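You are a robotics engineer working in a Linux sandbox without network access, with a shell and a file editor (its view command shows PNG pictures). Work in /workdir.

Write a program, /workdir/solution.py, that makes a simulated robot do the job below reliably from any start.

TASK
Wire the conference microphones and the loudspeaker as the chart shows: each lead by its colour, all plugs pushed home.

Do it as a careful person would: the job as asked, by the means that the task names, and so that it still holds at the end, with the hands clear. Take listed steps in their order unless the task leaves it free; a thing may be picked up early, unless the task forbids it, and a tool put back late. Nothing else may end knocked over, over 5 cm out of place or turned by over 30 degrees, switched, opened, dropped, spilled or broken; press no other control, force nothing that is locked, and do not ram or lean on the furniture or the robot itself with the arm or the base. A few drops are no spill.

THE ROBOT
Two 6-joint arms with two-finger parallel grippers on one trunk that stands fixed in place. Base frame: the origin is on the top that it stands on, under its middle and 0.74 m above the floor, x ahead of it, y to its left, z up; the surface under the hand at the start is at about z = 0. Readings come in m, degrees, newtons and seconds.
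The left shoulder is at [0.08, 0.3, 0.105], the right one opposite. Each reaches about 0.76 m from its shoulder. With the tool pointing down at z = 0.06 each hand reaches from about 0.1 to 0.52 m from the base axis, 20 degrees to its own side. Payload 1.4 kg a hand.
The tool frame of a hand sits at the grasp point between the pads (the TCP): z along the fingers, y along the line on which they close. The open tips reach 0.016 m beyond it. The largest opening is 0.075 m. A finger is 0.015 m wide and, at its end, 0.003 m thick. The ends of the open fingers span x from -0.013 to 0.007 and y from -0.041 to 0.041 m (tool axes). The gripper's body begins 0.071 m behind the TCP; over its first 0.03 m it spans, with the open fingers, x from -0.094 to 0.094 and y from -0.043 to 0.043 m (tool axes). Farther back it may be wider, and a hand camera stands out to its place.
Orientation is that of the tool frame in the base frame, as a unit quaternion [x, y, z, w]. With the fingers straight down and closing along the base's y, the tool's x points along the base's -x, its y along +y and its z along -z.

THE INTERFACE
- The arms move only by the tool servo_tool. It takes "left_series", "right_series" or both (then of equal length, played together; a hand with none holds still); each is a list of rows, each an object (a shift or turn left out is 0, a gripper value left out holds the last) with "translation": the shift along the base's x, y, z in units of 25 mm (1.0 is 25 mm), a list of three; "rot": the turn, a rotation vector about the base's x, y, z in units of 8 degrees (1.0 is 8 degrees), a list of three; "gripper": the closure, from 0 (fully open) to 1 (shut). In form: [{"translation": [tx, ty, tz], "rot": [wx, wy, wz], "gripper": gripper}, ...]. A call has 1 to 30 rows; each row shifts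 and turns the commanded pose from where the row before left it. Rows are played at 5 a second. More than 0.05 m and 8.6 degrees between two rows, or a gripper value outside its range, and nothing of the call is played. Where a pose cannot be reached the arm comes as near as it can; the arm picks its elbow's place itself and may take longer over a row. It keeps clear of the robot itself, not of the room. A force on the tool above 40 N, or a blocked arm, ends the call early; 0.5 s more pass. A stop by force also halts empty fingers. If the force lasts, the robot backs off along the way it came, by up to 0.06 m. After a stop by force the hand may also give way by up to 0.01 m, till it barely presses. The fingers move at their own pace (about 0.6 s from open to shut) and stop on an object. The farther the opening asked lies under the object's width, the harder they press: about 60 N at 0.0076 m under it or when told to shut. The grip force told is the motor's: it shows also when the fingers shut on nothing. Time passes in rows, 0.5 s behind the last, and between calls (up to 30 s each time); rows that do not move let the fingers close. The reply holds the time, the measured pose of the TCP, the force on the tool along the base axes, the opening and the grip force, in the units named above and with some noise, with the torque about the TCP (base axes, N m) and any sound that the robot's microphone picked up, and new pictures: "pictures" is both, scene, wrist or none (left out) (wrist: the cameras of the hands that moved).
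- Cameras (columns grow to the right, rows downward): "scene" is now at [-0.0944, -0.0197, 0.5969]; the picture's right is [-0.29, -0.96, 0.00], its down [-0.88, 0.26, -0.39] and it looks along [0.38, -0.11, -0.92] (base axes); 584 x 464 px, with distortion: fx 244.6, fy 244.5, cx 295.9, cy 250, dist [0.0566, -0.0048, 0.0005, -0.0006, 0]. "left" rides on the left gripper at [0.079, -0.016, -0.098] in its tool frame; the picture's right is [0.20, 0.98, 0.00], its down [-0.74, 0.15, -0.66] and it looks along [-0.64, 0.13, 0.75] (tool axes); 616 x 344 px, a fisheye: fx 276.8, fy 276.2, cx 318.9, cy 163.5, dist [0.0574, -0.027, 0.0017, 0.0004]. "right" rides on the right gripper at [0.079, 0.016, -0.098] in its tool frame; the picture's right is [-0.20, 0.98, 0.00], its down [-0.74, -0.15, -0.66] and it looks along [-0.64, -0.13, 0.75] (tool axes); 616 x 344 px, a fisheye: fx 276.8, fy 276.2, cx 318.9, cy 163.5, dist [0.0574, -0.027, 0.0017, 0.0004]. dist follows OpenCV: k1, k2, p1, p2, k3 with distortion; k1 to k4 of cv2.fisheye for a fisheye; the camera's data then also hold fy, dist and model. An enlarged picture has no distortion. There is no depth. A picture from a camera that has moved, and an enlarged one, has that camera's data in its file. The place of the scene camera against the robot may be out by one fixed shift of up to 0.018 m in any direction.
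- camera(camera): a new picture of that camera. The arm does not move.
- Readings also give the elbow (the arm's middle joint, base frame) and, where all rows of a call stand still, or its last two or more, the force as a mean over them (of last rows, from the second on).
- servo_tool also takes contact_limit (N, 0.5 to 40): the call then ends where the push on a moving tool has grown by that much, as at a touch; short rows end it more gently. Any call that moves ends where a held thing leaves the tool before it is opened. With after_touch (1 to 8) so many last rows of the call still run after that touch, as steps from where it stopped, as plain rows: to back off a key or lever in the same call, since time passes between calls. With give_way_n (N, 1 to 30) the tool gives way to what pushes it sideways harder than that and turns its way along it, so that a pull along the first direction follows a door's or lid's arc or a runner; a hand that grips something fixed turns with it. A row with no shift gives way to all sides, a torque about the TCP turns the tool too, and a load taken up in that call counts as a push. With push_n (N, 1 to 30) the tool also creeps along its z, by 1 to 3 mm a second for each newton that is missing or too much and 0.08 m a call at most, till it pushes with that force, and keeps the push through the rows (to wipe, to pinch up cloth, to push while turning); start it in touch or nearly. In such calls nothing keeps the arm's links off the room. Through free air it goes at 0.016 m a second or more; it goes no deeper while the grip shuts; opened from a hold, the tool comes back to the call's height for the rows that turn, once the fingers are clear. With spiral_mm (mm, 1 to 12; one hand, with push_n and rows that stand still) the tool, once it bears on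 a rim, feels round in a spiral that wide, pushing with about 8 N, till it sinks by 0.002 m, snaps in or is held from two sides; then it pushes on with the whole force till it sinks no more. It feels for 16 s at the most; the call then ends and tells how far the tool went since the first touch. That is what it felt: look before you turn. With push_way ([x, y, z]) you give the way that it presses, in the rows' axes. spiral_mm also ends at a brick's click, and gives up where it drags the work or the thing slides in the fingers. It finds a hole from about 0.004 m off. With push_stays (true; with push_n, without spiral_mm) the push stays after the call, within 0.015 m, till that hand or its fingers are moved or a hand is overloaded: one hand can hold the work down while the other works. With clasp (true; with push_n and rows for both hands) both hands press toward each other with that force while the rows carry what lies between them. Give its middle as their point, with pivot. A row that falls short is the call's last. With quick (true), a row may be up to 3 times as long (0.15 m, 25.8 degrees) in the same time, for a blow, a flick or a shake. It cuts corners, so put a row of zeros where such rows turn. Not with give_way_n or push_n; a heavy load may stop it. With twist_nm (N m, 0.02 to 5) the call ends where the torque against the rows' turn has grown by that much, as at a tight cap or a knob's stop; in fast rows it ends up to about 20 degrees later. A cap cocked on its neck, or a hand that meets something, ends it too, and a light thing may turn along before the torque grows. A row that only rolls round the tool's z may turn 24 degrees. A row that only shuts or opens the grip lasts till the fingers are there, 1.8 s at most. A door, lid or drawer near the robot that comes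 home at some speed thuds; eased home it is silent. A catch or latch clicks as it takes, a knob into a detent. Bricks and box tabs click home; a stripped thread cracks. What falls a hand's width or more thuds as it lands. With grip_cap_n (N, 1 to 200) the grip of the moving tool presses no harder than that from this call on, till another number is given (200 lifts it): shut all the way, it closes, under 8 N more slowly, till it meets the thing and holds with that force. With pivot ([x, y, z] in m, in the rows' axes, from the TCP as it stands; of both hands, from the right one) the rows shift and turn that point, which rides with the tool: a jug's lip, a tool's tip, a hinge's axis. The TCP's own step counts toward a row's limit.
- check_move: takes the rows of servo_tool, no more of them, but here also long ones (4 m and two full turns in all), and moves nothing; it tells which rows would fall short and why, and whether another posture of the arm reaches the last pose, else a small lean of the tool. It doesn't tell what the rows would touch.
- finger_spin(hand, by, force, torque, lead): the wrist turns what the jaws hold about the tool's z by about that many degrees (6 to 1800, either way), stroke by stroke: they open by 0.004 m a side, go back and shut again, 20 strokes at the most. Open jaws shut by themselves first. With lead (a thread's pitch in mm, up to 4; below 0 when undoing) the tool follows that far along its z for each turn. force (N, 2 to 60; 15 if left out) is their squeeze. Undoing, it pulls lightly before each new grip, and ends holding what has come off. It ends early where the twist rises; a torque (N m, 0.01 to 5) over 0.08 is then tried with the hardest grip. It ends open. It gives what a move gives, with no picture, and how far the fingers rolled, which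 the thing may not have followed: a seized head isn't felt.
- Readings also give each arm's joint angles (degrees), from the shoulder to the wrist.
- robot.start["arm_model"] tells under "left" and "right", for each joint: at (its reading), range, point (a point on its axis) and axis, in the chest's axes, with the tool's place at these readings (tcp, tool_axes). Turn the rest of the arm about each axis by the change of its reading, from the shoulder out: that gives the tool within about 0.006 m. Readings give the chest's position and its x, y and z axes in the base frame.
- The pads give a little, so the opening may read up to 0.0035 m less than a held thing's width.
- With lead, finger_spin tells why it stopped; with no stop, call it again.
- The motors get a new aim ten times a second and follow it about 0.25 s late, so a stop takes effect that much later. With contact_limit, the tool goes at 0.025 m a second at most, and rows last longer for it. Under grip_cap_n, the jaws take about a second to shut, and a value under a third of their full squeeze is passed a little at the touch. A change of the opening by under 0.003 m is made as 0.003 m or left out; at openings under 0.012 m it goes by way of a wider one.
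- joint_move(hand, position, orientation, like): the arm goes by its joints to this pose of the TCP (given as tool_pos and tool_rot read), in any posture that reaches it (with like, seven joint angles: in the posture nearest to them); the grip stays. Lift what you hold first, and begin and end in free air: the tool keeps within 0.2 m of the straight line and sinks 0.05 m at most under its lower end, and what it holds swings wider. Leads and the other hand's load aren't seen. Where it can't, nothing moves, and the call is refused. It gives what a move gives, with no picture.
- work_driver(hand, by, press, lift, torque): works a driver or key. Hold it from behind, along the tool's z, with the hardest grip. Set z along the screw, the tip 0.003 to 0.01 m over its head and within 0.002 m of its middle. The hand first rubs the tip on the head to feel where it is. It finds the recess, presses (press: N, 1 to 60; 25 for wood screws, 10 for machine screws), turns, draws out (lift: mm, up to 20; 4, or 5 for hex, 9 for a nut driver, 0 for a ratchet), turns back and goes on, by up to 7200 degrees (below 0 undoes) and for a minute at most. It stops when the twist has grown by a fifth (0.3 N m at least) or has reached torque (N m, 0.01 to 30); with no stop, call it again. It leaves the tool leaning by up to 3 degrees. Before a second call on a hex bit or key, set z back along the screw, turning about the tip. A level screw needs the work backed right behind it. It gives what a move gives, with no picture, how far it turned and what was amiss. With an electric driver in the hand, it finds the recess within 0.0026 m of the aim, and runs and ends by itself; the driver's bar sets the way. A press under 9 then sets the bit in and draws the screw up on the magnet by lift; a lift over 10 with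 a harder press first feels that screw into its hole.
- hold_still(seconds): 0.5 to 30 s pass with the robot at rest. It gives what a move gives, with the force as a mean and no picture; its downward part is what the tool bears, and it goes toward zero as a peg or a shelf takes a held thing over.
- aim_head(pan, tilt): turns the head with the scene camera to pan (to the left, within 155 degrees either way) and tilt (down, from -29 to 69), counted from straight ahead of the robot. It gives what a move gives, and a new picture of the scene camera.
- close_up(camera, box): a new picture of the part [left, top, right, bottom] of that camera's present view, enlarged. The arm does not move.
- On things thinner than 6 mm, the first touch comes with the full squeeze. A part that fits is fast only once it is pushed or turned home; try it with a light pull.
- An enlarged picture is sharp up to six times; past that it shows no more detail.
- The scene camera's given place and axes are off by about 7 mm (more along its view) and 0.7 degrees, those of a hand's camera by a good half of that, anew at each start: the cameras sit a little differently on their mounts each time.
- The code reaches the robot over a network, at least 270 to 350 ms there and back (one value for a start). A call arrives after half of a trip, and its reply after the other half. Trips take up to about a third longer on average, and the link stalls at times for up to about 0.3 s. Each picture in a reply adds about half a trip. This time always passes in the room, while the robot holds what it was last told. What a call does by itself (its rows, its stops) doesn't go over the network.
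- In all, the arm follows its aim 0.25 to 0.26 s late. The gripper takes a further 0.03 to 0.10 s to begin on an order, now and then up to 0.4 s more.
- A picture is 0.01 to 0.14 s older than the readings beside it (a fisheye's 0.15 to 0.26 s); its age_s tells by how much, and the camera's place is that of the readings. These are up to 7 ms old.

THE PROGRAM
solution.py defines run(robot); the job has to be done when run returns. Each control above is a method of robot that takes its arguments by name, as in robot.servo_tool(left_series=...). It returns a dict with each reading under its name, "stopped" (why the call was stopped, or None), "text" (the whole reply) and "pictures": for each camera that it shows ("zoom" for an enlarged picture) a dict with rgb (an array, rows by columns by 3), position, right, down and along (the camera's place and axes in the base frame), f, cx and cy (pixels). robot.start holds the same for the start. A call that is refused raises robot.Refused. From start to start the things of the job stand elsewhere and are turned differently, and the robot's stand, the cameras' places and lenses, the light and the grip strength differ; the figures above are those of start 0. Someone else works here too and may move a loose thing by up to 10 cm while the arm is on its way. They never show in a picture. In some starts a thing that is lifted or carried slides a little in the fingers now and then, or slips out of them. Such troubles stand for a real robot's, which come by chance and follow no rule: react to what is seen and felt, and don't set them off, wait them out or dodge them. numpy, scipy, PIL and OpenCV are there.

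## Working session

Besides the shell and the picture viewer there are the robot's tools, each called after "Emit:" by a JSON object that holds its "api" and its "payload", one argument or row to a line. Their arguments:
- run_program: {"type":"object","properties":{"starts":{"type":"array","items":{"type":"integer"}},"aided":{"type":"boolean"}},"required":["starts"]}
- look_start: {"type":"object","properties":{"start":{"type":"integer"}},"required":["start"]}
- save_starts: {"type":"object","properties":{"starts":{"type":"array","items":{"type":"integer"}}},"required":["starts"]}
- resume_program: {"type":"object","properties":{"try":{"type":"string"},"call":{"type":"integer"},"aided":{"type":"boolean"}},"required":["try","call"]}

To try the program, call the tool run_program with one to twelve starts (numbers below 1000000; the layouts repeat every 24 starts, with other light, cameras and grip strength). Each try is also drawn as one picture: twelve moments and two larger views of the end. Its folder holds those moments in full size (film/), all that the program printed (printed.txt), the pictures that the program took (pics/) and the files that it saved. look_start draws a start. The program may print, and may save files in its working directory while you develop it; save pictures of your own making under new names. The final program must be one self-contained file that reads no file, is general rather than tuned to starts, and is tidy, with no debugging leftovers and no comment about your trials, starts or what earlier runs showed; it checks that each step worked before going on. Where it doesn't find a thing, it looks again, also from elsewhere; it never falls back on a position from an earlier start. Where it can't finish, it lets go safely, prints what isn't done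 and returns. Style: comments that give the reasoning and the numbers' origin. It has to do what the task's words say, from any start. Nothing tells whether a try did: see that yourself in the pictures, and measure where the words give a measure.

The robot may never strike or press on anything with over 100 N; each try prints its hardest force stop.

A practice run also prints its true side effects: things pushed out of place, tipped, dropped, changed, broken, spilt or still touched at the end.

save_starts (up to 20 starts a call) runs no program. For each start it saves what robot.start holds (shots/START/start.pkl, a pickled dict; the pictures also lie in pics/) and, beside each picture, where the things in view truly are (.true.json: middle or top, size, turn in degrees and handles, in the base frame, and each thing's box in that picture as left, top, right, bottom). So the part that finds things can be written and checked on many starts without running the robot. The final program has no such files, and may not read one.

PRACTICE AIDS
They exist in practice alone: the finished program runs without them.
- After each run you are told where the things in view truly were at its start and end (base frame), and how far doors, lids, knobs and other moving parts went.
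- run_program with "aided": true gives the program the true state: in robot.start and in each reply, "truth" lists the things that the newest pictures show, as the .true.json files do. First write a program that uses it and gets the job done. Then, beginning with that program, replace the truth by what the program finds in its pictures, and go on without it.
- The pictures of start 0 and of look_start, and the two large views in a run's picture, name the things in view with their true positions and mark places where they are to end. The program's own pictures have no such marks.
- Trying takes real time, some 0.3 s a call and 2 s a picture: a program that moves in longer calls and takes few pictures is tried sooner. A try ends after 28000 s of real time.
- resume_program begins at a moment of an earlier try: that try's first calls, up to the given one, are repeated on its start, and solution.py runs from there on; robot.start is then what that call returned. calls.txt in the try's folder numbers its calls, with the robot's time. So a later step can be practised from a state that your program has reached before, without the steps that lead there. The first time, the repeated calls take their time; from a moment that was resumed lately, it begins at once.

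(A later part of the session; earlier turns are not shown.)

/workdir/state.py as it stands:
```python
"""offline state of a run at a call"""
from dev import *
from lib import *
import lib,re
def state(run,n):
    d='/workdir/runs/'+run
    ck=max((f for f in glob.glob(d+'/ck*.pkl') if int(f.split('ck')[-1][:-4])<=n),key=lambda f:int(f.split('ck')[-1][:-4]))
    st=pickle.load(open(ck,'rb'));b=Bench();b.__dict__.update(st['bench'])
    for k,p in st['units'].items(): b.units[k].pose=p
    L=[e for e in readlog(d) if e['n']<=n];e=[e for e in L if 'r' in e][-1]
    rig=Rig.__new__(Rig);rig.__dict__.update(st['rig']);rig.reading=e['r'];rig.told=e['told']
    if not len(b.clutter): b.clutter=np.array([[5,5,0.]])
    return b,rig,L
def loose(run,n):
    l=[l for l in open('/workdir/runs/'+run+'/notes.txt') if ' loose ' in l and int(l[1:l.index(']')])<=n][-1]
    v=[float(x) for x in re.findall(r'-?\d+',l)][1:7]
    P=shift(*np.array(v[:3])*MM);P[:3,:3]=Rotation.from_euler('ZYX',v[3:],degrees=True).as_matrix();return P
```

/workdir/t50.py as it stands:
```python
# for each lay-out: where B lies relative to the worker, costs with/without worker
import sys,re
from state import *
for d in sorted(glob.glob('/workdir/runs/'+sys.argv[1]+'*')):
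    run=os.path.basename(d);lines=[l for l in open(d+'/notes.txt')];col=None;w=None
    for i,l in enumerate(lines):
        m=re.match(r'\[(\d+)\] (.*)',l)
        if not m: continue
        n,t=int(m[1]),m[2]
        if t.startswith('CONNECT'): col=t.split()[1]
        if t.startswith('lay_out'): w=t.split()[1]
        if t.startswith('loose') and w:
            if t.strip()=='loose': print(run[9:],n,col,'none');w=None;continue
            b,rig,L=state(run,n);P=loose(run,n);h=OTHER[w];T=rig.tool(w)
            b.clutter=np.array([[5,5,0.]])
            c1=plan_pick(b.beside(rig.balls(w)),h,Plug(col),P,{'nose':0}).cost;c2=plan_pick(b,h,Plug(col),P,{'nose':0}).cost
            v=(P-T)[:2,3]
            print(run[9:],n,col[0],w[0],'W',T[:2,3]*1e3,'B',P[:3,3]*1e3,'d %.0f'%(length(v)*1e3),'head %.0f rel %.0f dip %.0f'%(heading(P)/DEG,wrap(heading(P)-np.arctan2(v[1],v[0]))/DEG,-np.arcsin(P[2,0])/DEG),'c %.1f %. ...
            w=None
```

Emit:
{"api": "run_program", "payload": {
  "starts": [145,147,148,150,160,164]
}}

```text
start 145: the program ran to its end; ended at 1774 s after 685 calls; force stops 0; side effects: none; picture: runs/041_start145/film.png
truly, at the start (base frame, m): white lead middle [0.189, 0.273, 0.003]; white plug middle [0.281, 0.306, 0.008], turned -92.0 degrees; white plug middle [0.278, 0.234, 0.008], turned -92.0 degrees; red lead middle [0.219, 0.085, 0.006]; red plug middle [0.307, 0.132, 0.008], turned -84.0 degrees; red plug middle [0.309, 0.061, 0.008], turned -82.0 degrees; blue lead middle [0.237, -0.045, 0.005]; blue plug middle [0.332, -0.021, 0.008], turned -95.0 degrees; blue plug middle [0.322, -0.091, 0.008], turned -97.0 degrees; yellow lead middle [0.256, -0.285, 0.003]; yellow plug middle [0.308, -0.204, 0.008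], turned -55.0 degrees; yellow plug middle [0.349, -0.263, 0.008], turned -55.0 degrees; loudspeaker middle [0.472, 0.301, 0.076], turned -88.0 degrees; clerk microphone middle [0.459, -0.357, 0.115], turned -89.0 degrees; control unit middle [0.463, 0.13, 0.021], turned -90.0 degrees; guest microphone middle [0.463, -0.2, 0.115], turned -90.0 degrees
truly, at the end (base frame, m): white lead middle [0.464, 0.235, 0.108]; white plug middle [0.443, 0.3, 0.047], turned 68.0 degrees; white plug middle [0.434, 0.186, 0.047], turned 71.0 degrees; red lead middle [0.458, 0.01, 0.098]; red plug middle [0.434, 0.074, 0.055], turned 180.0 degrees; red plug middle [0.434, -0.016, 0.055], turned 180.0 degrees; blue lead middle [0.283, -0.135, 0.007]; blue plug middle [0.298, -0.08, 0.009], turned -20.0 degrees; blue plug middle [0.251, -0.103, 0.011], turned 18.0 degrees; yellow lead middle [0.244, -0.109, 0.003]; yellow plug middle [0.289, -0.051, 0.008], turned -65.0 degrees; yellow plug middle [0.335, -0.062, 0.008], turned -44.0 degrees; loudspeaker middle [0.472, 0.301, 0.076], turned -88.0 degrees; clerk microphone middle [0.459, -0.357, 0.115], turned -89.0 degrees; guest microphone middle [0.463, -0.2, 0.115], turned -90.0 degrees; control unit middle [0.463, 0.13, 0.021], turned -90.0 degrees

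start 147: the program ran to its end; ended at 1260 s after 537 calls; force stops 0; side effects: none; picture: runs/041_start147/film.png
truly, at the start (base frame, m): white lead middle [0.186, 0.178, 0.003]; white plug middle [0.275, 0.218, 0.008], turned -87.0 degrees; white plug middle [0.278, 0.146, 0.008], turned -87.0 degrees; red lead middle [0.236, 0.019, 0.003]; red plug middle [0.309, 0.082, 0.008], turned -71.0 degrees; red plug middle [0.332, 0.014, 0.008], turned -71.0 degrees; blue lead middle [0.218, -0.132, 0.003]; blue plug middle [0.308, -0.095, 0.008], turned -90.0 degrees; blue plug middle [0.308, -0.167, 0.008], turned -90.0 degrees; yellow lead middle [0.233, -0.309, 0.003]; yellow plug middle [0.327, -0.286, 0.008], turned -99.0 degrees; yellow plug middle [0.317, -0.358, 0.008], turned -98.0 degrees; loudspeaker middle [0.518, 0.249, 0.076], turned -79.0 degrees; guest microphone middle [0.463, -0.25, 0.115], turned -90.0 degrees; clerk microphone middle [0.46, -0.389, 0.115], turned -88.0 degrees; control unit middle [0.463, 0.08, 0.021], turned -90.0 degrees
truly, at the end (base frame, m): white lead middle [0.492, 0.192, 0.09]; white plug middle [0.49, 0.243, 0.048], turned 63.0 degrees; white plug middle [0.434, 0.136, 0.047], turned 66.0 degrees; red lead middle [0.448, 0.006, 0.102]; red plug middle [0.434, 0.024, 0.055], turned -180.0 degrees; red plug middle [0.432, -0.065, 0.055], turned 1.0 degrees; blue lead middle [0.472, -0.199, 0.097]; blue plug middle [0.432, -0.133, 0.055], turned -180.0 degrees; blue plug middle [0.434, -0.216, 0.055], turned 0.0 degrees; yellow lead middle [0.431, -0.322, 0.133]; yellow plug middle [0.429, -0.356, 0.055], turned -178.0 degrees; yellow plug middle [0.434, -0.284, 0.055], turned -180.0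 degrees; guest microphone middle [0.463, -0.25, 0.115], turned -90.0 degrees; loudspeaker middle [0.518, 0.249, 0.076], turned -79.0 degrees; clerk microphone middle [0.46, -0.389, 0.115], turned -88.0 degrees; chair microphone middle [0.461, -0.099, 0.115], turned -90.0 degrees

start 148: the program ran to its end; ended at 1223 s after 521 calls; force stops 0; side effects: none; picture: runs/041_start148/film.png
truly, at the start (base frame, m): white lead middle [0.216, 0.167, 0.003]; white plug middle [0.295, 0.221, 0.008], turned -77.0 degrees; white plug middle [0.315, 0.152, 0.008], turned -80.0 degrees; red lead middle [0.239, 0.018, 0.003]; red plug middle [0.328, 0.053, 0.008], turned -91.0 degrees; red plug middle [0.328, -0.018, 0.008], turned -90.0 degrees; blue lead middle [0.176, -0.095, 0.003]; blue plug middle [0.272, -0.082, 0.008], turned -104.0 degrees; blue plug middle [0.255, -0.152, 0.008], turned -104.0 degrees; yellow lead middle [0.176, -0.253, 0.003]; yellow plug middle [0.264, -0.212, 0.008], turned -87.0 degrees; yellow plug middle [0.267, -0.284, 0.008], turned -87.0 degrees; loudspeaker middle [0.46, 0.307, 0.076], turned -87.0 degrees; clerk microphone middle [0.482, -0.346, 0.115], turned -101.0 degrees; guest microphone middle [0.46, -0.194, 0.115], turned -85.0 degrees; control unit middle [0.463, 0.13, 0.021], turned -90.0 degrees
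truly, at the end (base frame, m): white lead middle [0.451, 0.234, 0.116]; white plug middle [0.431, 0.305, 0.047], turned 62.0 degrees; white plug middle [0.434, 0.186, 0.047], turned 49.0 degrees; red lead middle [0.44, -0.001, 0.085]; red plug middle [0.434, 0.074, 0.055], turned 0.0 degrees; red plug middle [0.428, -0.011, 0.055], turned 175.0 degrees; blue lead middle [0.436, -0.097, 0.085]; blue plug middle [0.422, -0.078, 0.055], turned 175.0 degrees; blue plug middle [0.428, -0.163, 0.055], turned 5.0 degrees; yellow lead middle [0.479, -0.247, 0.103]; yellow plug middle [0.433, -0.23, 0.055], turned -175.0 degrees; yellow plug middle [0.459, -0.307, 0.055], turned 169.0 degrees; loudspeaker middle [0.46, 0.307, 0.076], turned -87.0 degrees; clerk microphone middle [0.481, -0.346, 0.115], turned -101.0 degrees; guest microphone middle [0.46, -0.194, 0.115], turned -85.0 degrees; control unit middle [0.463, 0.13, 0.021], turned -90.0 degrees

start 150: the program ran to its end; ended at 1565 s after 677 calls; force stops 0; side effects: none; picture: runs/041_start150/film.png
truly, at the start (base frame, m): white lead middle [0.229, 0.337, 0.003]; white plug middle [0.326, 0.338, 0.008], turned -111.0 degrees; white plug middle [0.301, 0.271, 0.008], turned -111.0 degrees; red lead middle [0.226, 0.149, 0.003]; red plug middle [0.319, 0.175, 0.008], turned -96.0 degrees; red plug middle [0.312, 0.104, 0.008], turned -96.0 degrees; blue lead middle [0.227, -0.051, 0.003]; blue plug middle [0.324, -0.051, 0.008], turned -112.0 degrees; blue plug middle [0.297, -0.118, 0.008], turned -112.0 degrees; yellow lead middle [0.178, -0.261, 0.003]; yellow plug middle [0.275, -0.26, 0.008], turned -111.0 degrees; yellow plug middle [0.249, -0.327, 0.008], turned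 -111.0 degrees; loudspeaker middle [0.468, 0.312, 0.076], turned -85.0 degrees; clerk microphone middle [0.451, -0.35, 0.115], turned -88.0 degrees; control unit middle [0.463, 0.13, 0.021], turned -90.0 degrees; guest microphone middle [0.459, -0.193, 0.115], turned -92.0 degrees
truly, at the end (base frame, m): white lead middle [0.441, 0.232, 0.077]; white plug middle [0.434, 0.186, 0.047], turned 67.0 degrees; white plug middle [0.439, 0.31, 0.047], turned -91.0 degrees; red lead middle [0.426, 0.009, 0.095]; red plug middle [0.434, -0.016, 0.055], turned -1.0 degrees; red plug middle [0.434, 0.074, 0.055], turned -180.0 degrees; blue lead middle [0.44, -0.093, 0.11]; blue plug middle [0.431, -0.158, 0.055], turned 179.0 degrees; blue plug middle [0.434, -0.084, 0.055], turned -1.0 degrees; yellow lead middle [0.473, -0.269, 0.111]; yellow plug middle [0.429, -0.226, 0.055], turned 178.0 degrees; yellow plug middle [0.421, -0.316, 0.055], turned -179.0 degrees; clerk microphone middle [0.451, -0.349, 0.115], turned -88.0 degrees; loudspeaker middle [0.468, 0.312, 0.076], turned -85.0 degrees; guest microphone middle [0.459, -0.193, 0.115], turned -92.0 degrees; control unit middle [0.463, 0.13, 0.021], turned -90.0 degrees

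start 160: the program ran to its end; ended at 1375 s after 608 calls; force stops 0; side effects: none; picture: runs/041_start160/film.png
truly, at the start (base frame, m): white lead middle [0.181, 0.198, 0.003]; white plug middle [0.271, 0.236, 0.008], turned -89.0 degrees; white plug middle [0.272, 0.164, 0.008], turned -89.0 degrees; red lead middle [0.219, 0.009, 0.003]; red plug middle [0.296, 0.068, 0.008], turned -74.0 degrees; red plug middle [0.315, -0.001, 0.008], turned -74.0 degrees; blue lead middle [0.198, -0.147, 0.004]; blue plug middle [0.251, -0.068, 0.008], turned -55.0 degrees; blue plug middle [0.295, -0.125, 0.008], turned -55.0 degrees; yellow lead middle [0.191, -0.23, 0.004]; yellow plug middle [0.286, -0.214, 0.008], turned -103.0 degrees; yellow plug middle [0.27, -0.285, 0.008], turned -103.0 degrees; loudspeaker middle [0.455, 0.305, 0.076], turned -93.0 degrees; clerk microphone middle [0.479, -0.358, 0.115], turned -100.0 degrees; guest microphone middle [0.463, -0.2, 0.115], turned -90.0 degrees; control unit middle [0.463, 0.13, 0.021], turned -90.0 degrees
truly, at the end (base frame, m): white lead middle [0.448, 0.251, 0.092]; white plug middle [0.443, 0.308, 0.047], turned 132.0 degrees; white plug middle [0.434, 0.186, 0.047], turned 66.0 degrees; red lead middle [0.436, 0.002, 0.102]; red plug middle [0.433, -0.02, 0.055], turned -1.0 degrees; red plug middle [0.434, 0.074, 0.055], turned 0.0 degrees; blue lead middle [0.442, -0.15, 0.095]; blue plug middle [0.434, -0.166, 0.055], turned -1.0 degrees; blue plug middle [0.433, -0.088, 0.055], turned 180.0 degrees; yellow lead middle [0.471, -0.279, 0.135]; yellow plug middle [0.456, -0.32, 0.055], turned -11.0 degrees; yellow plug middle [0.434, -0.234, 0.055], turned 0.0 degrees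; loudspeaker middle [0.472, 0.305, 0.076], turned -97.0 degrees; clerk microphone middle [0.479, -0.358, 0.115], turned -100.0 degrees; guest microphone middle [0.463, -0.2, 0.115], turned -90.0 degrees; control unit middle [0.463, 0.13, 0.021], turned -90.0 degrees

start 164: the program ran to its end; ended at 1652 s after 656 calls; force stops 1, the hardest at 45 N; side effects: none; picture: runs/041_start164/film.png
truly, at the start (base frame, m): white lead middle [0.465, 0.451, 0.003]; white plug middle [0.546, 0.396, 0.008], turned -145.0 degrees; white plug middle [0.487, 0.356, 0.008], turned -145.0 degrees; red lead middle [0.387, 0.332, 0.003]; red plug middle [0.477, 0.298, 0.008], turned -132.0 degrees; red plug middle [0.429, 0.245, 0.008], turned -132.0 degrees; blue lead middle [0.243, 0.266, 0.003]; blue plug middle [0.31, 0.196, 0.008], turned -158.0 degrees; blue plug middle [0.243, 0.169, 0.008], turned -158.0 degrees; yellow lead middle [0.192, 0.103, 0.003]; yellow plug middle [0.281, 0.06, 0.008], turned -139.0 degrees; yellow plug middle [0.227, 0.013, 0.008], turned -139.0 degrees; clerk microphone middle [0.272, -0.184, 0.115], turned -134.0 degrees; control unit middle [0.561, 0.189, 0.021], turned -135.0 degrees; chair microphone middle [0.433, 0.062, 0.115], turned -135.0 degrees; guest microphone middle [0.327, -0.045, 0.115], turned -135.0 degrees
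truly, at the end (base frame, m): white lead middle [0.465, 0.451, 0.003]; white plug middle [0.546, 0.396, 0.008], turned -145.0 degrees; white plug middle [0.487, 0.356, 0.008], turned -145.0 degrees; red lead middle [0.304, 0.21, 0.011]; red plug middle [0.255, 0.112, 0.011], turned 66.0 degrees; red plug middle [0.435, 0.218, 0.011], turned 136.0 degrees; blue lead middle [0.261, 0.078, 0.045]; blue plug middle [0.288, 0.046, 0.058], turned 157.0 degrees; blue plug middle [0.301, 0.175, 0.009], turned -171.0 degrees; yellow lead middle [0.278, -0.119, 0.099]; yellow plug middle [0.26, -0.016, 0.055], turned 155.0 degrees; yellow plug middle [0.272, -0.151, 0.055], turned 136.0 degrees; clerk microphone middle [0.27, -0.196, 0.115], turned -134.0 degrees; chair microphone middle [0.362, 0.135, 0.115], turned 160.0 degrees; guest microphone middle [0.3, 0.004, 0.115], turned -114.0 degrees; control unit middle [0.561, 0.189, 0.021], turned -135.0 degrees
```

```bash
cd /workdir; python3 summ.py 041; cat runs/041*/printed.txt | tail; python3 t50.py 041; grep RETRY runs/041*/notes.txt | cut -c15-
```

```text
== 145 L1 28:r ok
   127:b Pr>>OOOOOL  [178] far blue plug cannot be got at [187] far blue plug cannot be got at [196] far blue plug cannot be got at [205] far blue plug cannot be got at [214] far blue plug cannot be got at [215] blue plug cannot be got at
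   226:b Pr>>OOOOOL  [271] far blue plug cannot be got at [280] far blue plug cannot be got at [289] far blue plug cannot be got at [299] far blue plug cannot be got at [308] far blue plug cannot be got at [309] blue plug cannot be got at
   321:b Pr>>OOOOOL  [376] far blue plug cannot be got at [385] far blue plug cannot be got at [394] far blue plug cannot be got at [403] far blue plug cannot be got at [412] far blue plug cannot be got at [413] blue plug cannot be got at
   424:b Pr>>OOOOOL  [485] far blue plug cannot be got at [494] far blue plug cannot be got at [503] far blue plug cannot be got at [512] far blue plug cannot be got at [521] far blue plug cannot be got at [522] blue plug cannot be got at
   534:b Pl  [543] plug has moved away from left hand
   551:w Pl>>OPrTIH>I!673H 
   END 4 t=1770
== 147 L3 28:r ok
   152:b Pr>>OOPlTIH>IH  [217] far blue plug cannot be got at
   288:w ok 416:y ok END 8 t=1255
== 148 L4 28:r ok
   130:b Pr>>OPlTIH>>>IH 
   290:w ok 399:y ok END 8 t=1218
== 150 L6 28:r ok 146:b ok
   265:y Pr>>OOOOOPlL  [312] far yellow plug cannot be got at [321] far yellow plug cannot be got at [330] far yellow plug cannot be got at [339] far yellow plug cannot be got at [350] far left hand cannot get at yellow plug [351] left hand cannot get at yellow plug
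   363:y   [373] no loose yellow plug is in sight
   379:y   [389] no loose yellow plug is in sight
   395:y   [405] no loose yellow plug is in sight
   411:y   [421] no loose yellow plug is in sight
   427:w ok 556:y ok END 8 t=1561
== 160 L16 28:r ok 151:b ok
   266:w Pl>>OPrOPrTIH>IH  [318] far right hand out of reach, approached as far as arm can
   422:y Pr>>OPlTIH>I>>I>>IH 
   END 8 t=1370
== 164 L20 31:y ok
   137:b Pl>>OPrOPrTIH>IH(pop284)  [202] far right hand does not get to plug
   289:r Pl>!306>O!340OOOPrTILL  [340] far stopped in row 11 (left hand): arm was blocked (forear [350] far red plug cannot be got at [360] far red plug cannot be got at [388] left camera does not show CHAIR
   405:r Pl>>OOOOOL  [466] far red plug cannot be got at [476] far red plug cannot be got at [486] far red plug cannot be got at [496] far red plug cannot be got at [506] far red plug cannot be got at [507] red plug cannot be got at
   519:r Pl!529  [529] stopped in row 11 (left hand): arm was blocked; comman
   537:r Pl>>OOOOOL  [602] far red plug cannot be got at [612] far red plug cannot be got at [622] far red plug cannot be got at [632] far red plug cannot be got at [642] far red plug cannot be got at [643] red plug cannot be got at
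   END 4 t=1646
145 69 r l W [267.3 424.5] B [237. 196.   7.] d 231 head -133 rel -35 dip -2 c 0.0 0.0
145 178 b r W [ 250.2 -404.8] B [ 305. -324.   11.] d 98 head 64 rel 8 dip 28 c inf inf
145 187 b r W [ 248.4 -255.9] B [ 277. -165.   17.] d 95 head 79 rel 6 dip 27 c inf inf
145 196 b r W [ 247.6 -252.6] B [ 277. -164.   14.] d 93 head 78 rel 6 dip 28 c inf inf
145 205 b r W [ 250.7 -254.6] B [ 282. -166.   14.] d 94 head 78 rel 7 dip 27 c inf inf
145 214 b r W [ 251.1 -356.3] B [ 291. -270.   11.] d 95 head 90 rel 25 dip -1 c inf 2.4
145 271 b r W [ 247.8 -255. ] B [ 281. -176.   24.] d 86 head 44 rel -23 dip 47 c inf inf
145 280 b r W [ 242.7 -252.2] B [ 270. -164.   24.] d 92 head 54 rel -19 dip 44 c inf inf
145 289 b r W [ 240.1 -482.8] B [ 323. -421.   22.] d 103 head 4 rel -33 dip 43 c inf inf
145 299 b r W [ 247.4 -243.5] B [ 272. -149.   17.] d 98 head 64 rel -11 dip 39 c inf inf
145 308 b r W [ 248.4 -242. ] B [ 266. -139.   22.] d 104 head 74 rel -6 dip 39 c inf inf
145 376 b r W [ 247.9 -253.6] B [ 268. -157.   16.] d 99 head 74 rel -4 dip 38 c inf inf
145 385 b r W [ 247.3 -240.8] B [ 257. -141.   16.] d 100 head 81 rel -3 dip 36 c inf inf
145 394 b r W [ 247.4 -251. ] B [ 255. -146.   11.] d 105 head 92 rel 6 dip 34 c inf inf
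145 403 b r W [ 246.5 -238.8] B [ 215. -131.   14.] d 112 head 117 rel 11 dip 44 c inf inf
145 412 b r W [ 248.9 -257.9] B [ 221. -147.   16.] d 114 head 108 rel 4 dip 40 c inf inf
145 485 b r W [ 247.  -240.8] B [ 236. -157.   17.] d 85 head 77 rel -20 dip 44 c inf inf
145 494 b r W [ 245.8 -239.4] B [ 232. -155.   16.] d 86 head 80 rel -19 dip 42 c inf inf
145 503 b r W [ 251.5 -251.3] B [ 244. -164.   17.] d 88 head 77 rel -18 dip 43 c inf inf
145 512 b r W [ 255.8 -258. ] B [ 243. -166.   16.] d 93 head 78 rel -20 dip 36 c inf inf
145 521 b r W [ 251.4 -254.2] B [ 244. -165.   16.] d 90 head 76 rel -19 dip 43 c inf inf
145 620 w l W [263.3 276.8] B [211.  35.   7.] d 247 head -132 rel -30 dip 2 c 1.8 1.3
147 83 r r W [ 242.6 -237.6] B [158.   9.   7.] d 261 head 132 rel 23 dip 0 c 0.5 0.5
147 217 b r W [ 247.8 -257.1] B [199.  53.  11.] d 314 head 104 rel 5 dip 11 c inf inf
147 226 b r W [ 252.2 -255. ] B [173. -16.   7.] d 252 head 134 rel 26 dip -0 c 0.0 0.0
147 339 w l W [261.  273.9] B [189.  23.   7.] d 261 head -128 rel -22 dip 5 c 0.0 0.4
147 473 y r W [ 223.8 -240.4] B [244. -12.   8.] d 229 head 85 rel 0 dip -0 c 0.3 0.7
148 70 r l W [240.5 258.1] B [213. -62.   7.] d 321 head -72 rel 23 dip 4 c 0.0 0.0
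148 191 b r W [ 259.  -268.7] B [222.  58.   7.] d 329 head 110 rel 14 dip 3 c 3.1 3.1
148 332 w l W [235.5 259.5] B [192.   0.   7.] d 263 head -121 rel -21 dip 5 c 1.7 1.7
148 452 y r W [ 258.9 -381.4] B [ 190. -124.    7.] d 266 head 135 rel 30 dip -3 c 2.1 2.1
150 76 r l W [252.9 465. ] B [201. 221.   7.] d 249 head -127 rel -25 dip -3 c 0.0 0.0
150 197 b r W [ 239.9 -460.6] B [ 200. -162.    7.] d 301 head 119 rel 21 dip -0 c 0.0 0.0
150 312 y r W [ 241.1 -275.4] B [ 237. -117.   14.] d 158 head 89 rel -2 dip 27 c inf inf
150 321 y r W [ 229.  -241.3] B [222. -92.  14.] d 149 head 94 rel 1 dip 25 c inf inf
150 330 y r W [ 228.4 -240.6] B [220. -92.  14.] d 149 head 95 rel 2 dip 25 c inf inf
150 339 y r W [ 252.5 -264.6] B [ 243. -107.   14.] d 158 head 96 rel 3 dip 22 c inf inf
150 348 y r W [ 250.9 -254.8] B [ 244. -100.    8.] d 155 head 104 rel 11 dip 4 c 0.0 0.0
150 486 w l W [248.2 451.7] B [284. 264.   7.] d 191 head -114 rel -35 dip 0 c 1.6 0.6
150 605 y r W [ 248.6 -253. ] B [155.  26.   7.] d 294 head 119 rel 10 dip -1 c 2.5 2.5
160 82 r l W [254.3 416.2] B [214. 110.   7.] d 309 head -106 rel -9 dip 3 c 0.0 0.0
160 197 b r W [ 260.5 -257.1] B [254.  56.   7.] d 313 head 89 rel -2 dip -0 c 0.0 0.0
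160 313 w l W [253.5 308.1] B [186.  80.   7.] d 238 head -143 rel -37 dip 1 c 3.8 3.8
160 329 w l W [254.6 462. ] B [284. 244.   7.] d 220 head -126 rel -44 dip 0 c 0.0 0.0
160 471 y r W [ 254.8 -453.8] B [ 182. -155.    7.] d 308 head 127 rel 23 dip -3 c 1.2 1.8
164 78 y l W [446.8 336.7] B [252. 120.   7.] d 291 head -153 rel -21 dip -3 c 0.2 0.2
164 188 b l W [412.7 337.7] B [191. 191.   7.] d 266 head -179 rel -32 dip -4 c 3.3 3.0
164 214 b l W [443.9 339.4] B [230. 170.   7.] d 273 head -172 rel -30 dip -4 c 0.6 0.2
164 350 r l W [420.1 345.4] B [212.  96.  16.] d 325 head -138 rel -8 dip 25 c inf inf
164 360 r l W [409.5 364.6] B [220. 104.  11.] d 322 head -138 rel -12 dip 14 c inf inf
164 370 r l W [427.1 373.7] B [234. 125.   7.] d 315 head -141 rel -13 dip 3 c 0.8 0.9
164 466 r l W [404.8 321.6] B [239. 157.  16.] d 234 head 80 rel -145 dip 32 c inf inf
164 476 r l W [399.7 379.1] B [259. 152.  16.] d 267 head 130 rel -108 dip 38 c inf inf
164 486 r l W [411.7 360.5] B [251.  92.  28.] d 313 head -71 rel 50 dip 76 c inf inf
164 496 r l W [417.1 305.7] B [207. 154.   9.] d 259 head 115 rel -101 dip 21 c inf inf
164 506 r l W [426.8 349.8] B [238.  75.  24.] d 333 head -86 rel 38 dip 49 c inf inf
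164 602 r l W [416.1 392.6] B [264. 120.  11.] d 312 head -58 rel 61 dip -5 c inf inf
164 612 r l W [421.9 377.9] B [265. 122.  11.] d 300 head -47 rel 75 dip -2 c inf inf
164 622 r l W [428.4 345.2] B [235.  92.  11.] d 319 head -73 rel 54 dip -0 c inf inf
164 632 r l W [387.5 391.3] B [234. 131.  11.] d 302 head -44 rel 77 dip 4 c inf inf
164 642 r l W [421.7 353.4] B [249. 112.  16.] d 297 head -35 rel 91 dip 15 c inf inf
145/notes.txt:[593] RETRY meet the left hand does not get to the plug
147/notes.txt:[378] RETRY meet the left camera does not show the white plug
160/notes.txt:[378] RETRY meet the plug has moved away from the left hand
160/notes.txt:[515] RETRY plug_last the right camera does not show CLERK
160/notes.txt:[550] RETRY plug_last the right camera does not show CLERK
164/notes.txt:[306] RETRY meet stopped in row 11 (right hand): the force on the tool passed its limit at 45 N (the readin
```

```bash
cd /workdir && ls && wc -l src/*.py && cat src/90_job.py
```

```text
bad.py
big.py
blk.py
build.sh
ci.py
dev.py
drift.py
ends.py
exp
fits.py
hf.py
lays.py
lib.py
lo.py
nn.sh
old
p.py
pics
pr.py
pushes.py
refit.py
rep.py
runs
sb.py
sheet.py
shots
snaps.py
solution.py
src
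src_v1
src_v2
src_v3
src_v4
src_v5
start0
state.py
summ.py
sweeps.py
t10.py
t11.py
t12.py
t13.py
t14.py
t15.py
t16.py
t17.py
t18.py
t19.py
t20.py
t21.py
t22.py
t23.py
t24.py
t25.py
t3.py
t30.py
t31.py
t32.py
t33.py
t34.py
t35.py
t36.py
t37.py
t38.py
t39.py
t40.py
t41.py
t42.py
t43.py
t44.py
t5.py
t50.py
t51.py
t52.py
t53.py
t54.py
t55.py
t56.py
t57.py
t58.py
t59.py
t6.py
t7.py
t8.py
t9.py
truthlib.py
tx.py
v
zz.py
   130 src/00_head.py
   148 src/10_arm.py
   178 src/20_rig.py
   100 src/30_view.py
   327 src/40_fit.py
   139 src/50_units.py
    56 src/55_chart.py
   121 src/60_bench.py
   435 src/70_plan.py
   115 src/80_sight.py
   303 src/85_hands.py
   148 src/87_plugging.py
   192 src/90_job.py
  2392 total
# ------------------------------------------------------------------------------------------------
# The job
# ------------------------------------------------------------------------------------------------

TRIES = 10  # for each lead; after half of them the other leads get their turn first


class Lead:
    """One try at plugging in those ends of a lead that are still loose."""

    def __init__(self, job, colour):
        self.rig, self.bench, self.lookout, self.hands = job.rig, job.bench, job.lookout, job.hands
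        self.plug = self.hands.plug = Plug(colour)
        self.sockets = job.sockets(colour)
        self.bench.whim = min(job.tries[colour], 4)
        middle = np.mean([self.bench.socket(key)[:3, 3] for key in self.sockets], 0)
        self.front = np.r_[middle[:2] - 0.12 * self.bench.row[:2, X], PLUG_RADIUS]  # on the table
        self.note_anchor()

    def note_anchor(self):
        self.hands.anchor = next((place(self.bench.socket(key) @ SEATED, TAIL)
                                  for key in self.sockets if key in self.bench.plugged), None)

    def empty_sockets(self, worker):
        """That nearer the helper comes first: the hands will have to meet within a cable of it."""
        return sorted((key for key in self.sockets if key not in self.bench.plugged),
                      key=lambda key: length(self.bench.socket(key)[:3, 3] - ARM_BASE[OTHER[worker]]))

    def pick_up(self, poses, onward):
        """Pick up one of some plugs; `onward` gives the cost of going on, by hand and part."""
        def plan(hand, pose):
            bench = self.bench.beside(self.rig.balls(OTHER[hand]))
            return plan_pick(bench, hand, self.plug, pose, onward[hand])

        if not poses:
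            raise Setback(f"no loose {self.plug.colour} plug is in sight")
        pick = cheapest(plan(hand, pose) for hand in onward for pose in poses)
        if pick.cost == np.inf:
            raise Setback(f"the {self.plug.colour} plug cannot be got at")
        self.lookout.duds.append(pick.pose[:3, 3])
        part = self.hands.pick(pick, plan)
        self.lookout.duds.pop()
        return pick.hand, part

    def fetch(self):
        """Bring a plug into a hand that reaches the sockets, gripped for plugging; gives that hand."""
        bench, hands, plug = self.bench, self.hands, self.plug
        costs = {hand: bench.whim * RANDOM.random() + sum(plan_plugging(bench, hand, plug, key)[0]
                                                          for key in self.empty_sockets(hand))
                 for hand in HANDS}
        detour = DETOUR + min(costs.values())
        poses = self.lookout.loose_plugs(plug, self.front, 2 if hands.anchor is None else 1)
        hand, part = self.pick_up(poses, {
            hand: {"body": min(costs[hand], detour), "nose": costs[OTHER[hand]] + 1, "boot": detour}
            for hand in HANDS})
        if part == "nose":
            self.hand_over(OTHER[hand])
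            return OTHER[hand]
        if part == "boot" or costs[hand] > detour:
            raise Setback(f"the {plug.colour} plug has to be laid down better first")
        self.regrip(hand)
        return hand

    def final_grasp(self, worker):
        return plan_plugging(self.bench, worker, self.plug, self.empty_sockets(worker)[0])[1]

    def meeting(self, worker, vice, roll=0):
        """Where the worker can take a plug for plugging from the helper's grasp, the `vice`."""
        hold = turn(X, roll) @ self.final_grasp(worker)
        return plan_meeting(self.bench, self.plug, worker, hold, vice, self.hands.anchor, self.front)

    def regrip(self, worker):
        """The worker, who holds a plug by its body, has the helper hold it and takes it anew."""
        hands, final = self.hands, self.final_grasp(worker)
        hands.pass_to(OTHER[worker], "nose", lambda hold: plan_regrip(
            self.bench, self.plug, worker, hold, final, hands.anchor, self.front))
        hands.pass_to(worker, "body", partial(self.meeting, worker))
        hands.rest(OTHER[worker])

    def hand_over(self, worker):
        """The helper, who has picked a plug up by its nose, gives it to the worker.

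        If the helper's fingers are in the way of the plug's wide faces, it takes another round.
        """
        hands, helper = self.hands, OTHER[worker]
        if self.meeting(worker, inverse(hands.held[helper])).cost < 4:
            hands.pass_to(worker, "body", partial(self.meeting, worker))
            hands.rest(helper)
        else:
            hands.pass_to(worker, "body", partial(self.meeting, worker, roll=90 * DEG))
            self.regrip(worker)

    def fetch_far_end(self, worker):
        """Bring the other plug into the helper's hand.

        Left loose, it would be dragged up against the units, where no hand gets at it.
        """
        hands, helper = self.hands, OTHER[worker]
        hands.clear(helper)
        hands.check_hold(worker, hand_view(self.rig, worker, 0.45, 0.15))
        spot = hands.lay_out(worker)
        self.pick_up(self.lookout.loose_plugs(self.plug, spot, 1, further=0), {helper: {"nose": 0}})

    def carry_both(self, plugging):
        worker, helper = plugging.hand, OTHER[plugging.hand]
        waiting = plan_waiting(self.bench, helper, self.hands.held[helper], plugging.key,
                               plugging.tool_for(0, 0, 0))
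        self.hands.travel({worker: nearest_joints(worker, plugging.lookout()),
                           helper: nearest_joints(helper, waiting)})

    def plug_last(self, worker):
        Plugging(self.hands, worker, *self.empty_sockets(worker)).run()

    def connect(self):
        worker = self.fetch()
        if self.hands.anchor is None:
            persist(self.fetch_far_end, worker, tries=5, recover=self.bench.vary)
            plugging = Plugging(self.hands, worker, self.empty_sockets(worker)[0])
            persist(self.carry_both, plugging, recover=self.bench.vary)
            plugging.run()
            self.note_anchor()
            persist(self.hands.rest, worker)
            self.hand_over(worker)
        persist(self.plug_last, worker, recover=partial(self.regrip, worker))

    def tidy_up(self):
        """Lay down what is still held, and fold the arms."""
        rig, hands = self.rig, self.hands
        holding = [hand for hand in hands.held if rig.grips(hand)]
        if gap(rig.tool("left"), rig.tool("right"))[0] < 0.07:  # both hold the same plug
            holding = holding[:1]
        for hand in sorted(HANDS, key=lambda hand: hand in holding):
            if hand in holding:
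                with suppress(Setback):
                    hands.lay_down(hand, self.front)
            hands.clear(hand)


class Job:
    def __init__(self, robot):
        self.rig, self.bench = Rig(robot), Bench()
        self.lookout, self.hands = Lookout(self.rig, self.bench), Hands(self.rig, self.bench)
        self.wiring = {}  # (unit, socket) -> colour
        self.tries = Counter()  # by colour

    def prepare(self):
        for hand in HANDS:
            persist(self.hands.fold, hand)
        for hand in HANDS:
            persist(self.hands.calibrate, hand)
        persist(self.lookout.find_units)
        self.wiring = persist(self.lookout.read_chart)

    def sockets(self, colour):
        return [key for key in self.wiring if self.wiring[key] == colour]

    def missing(self):
        return [key for key in self.wiring if key not in self.bench.plugged]

    def rank(self, colour):
        """The middle leads come first, which clears the table where the hands meet."""
        return (self.tries[colour] // (TRIES // 2),
                sum(length(self.bench.socket(key)[:2, 3] - BETWEEN_ARMS)
                    for key in self.sockets(colour)))

    def work(self):
        while True:
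            for unit in self.bench.units.values():
                self.lookout.review(unit)
            colour = min((self.wiring[key] for key in self.missing()), key=self.rank, default=None)
            if colour is None or self.tries[colour] == TRIES:
                return
            lead = Lead(self, colour)
            try:
                lead.connect()
            except Setback as setback:
                print(f"Setback with the {colour} lead: {setback}")
            self.tries[colour] += 1
            persist(lead.tidy_up)


def run(robot):
    job = Job(robot)
    try:
        job.prepare()
        job.work()
    except Setback as setback:
        print(f"Cannot go on: {setback}")
    if not job.wiring:
        print("Not done: no lead is plugged in")
    for key in job.missing():
        print(f"Not done: the {job.wiring[key]} lead is not in {' '.join(key)}")
```

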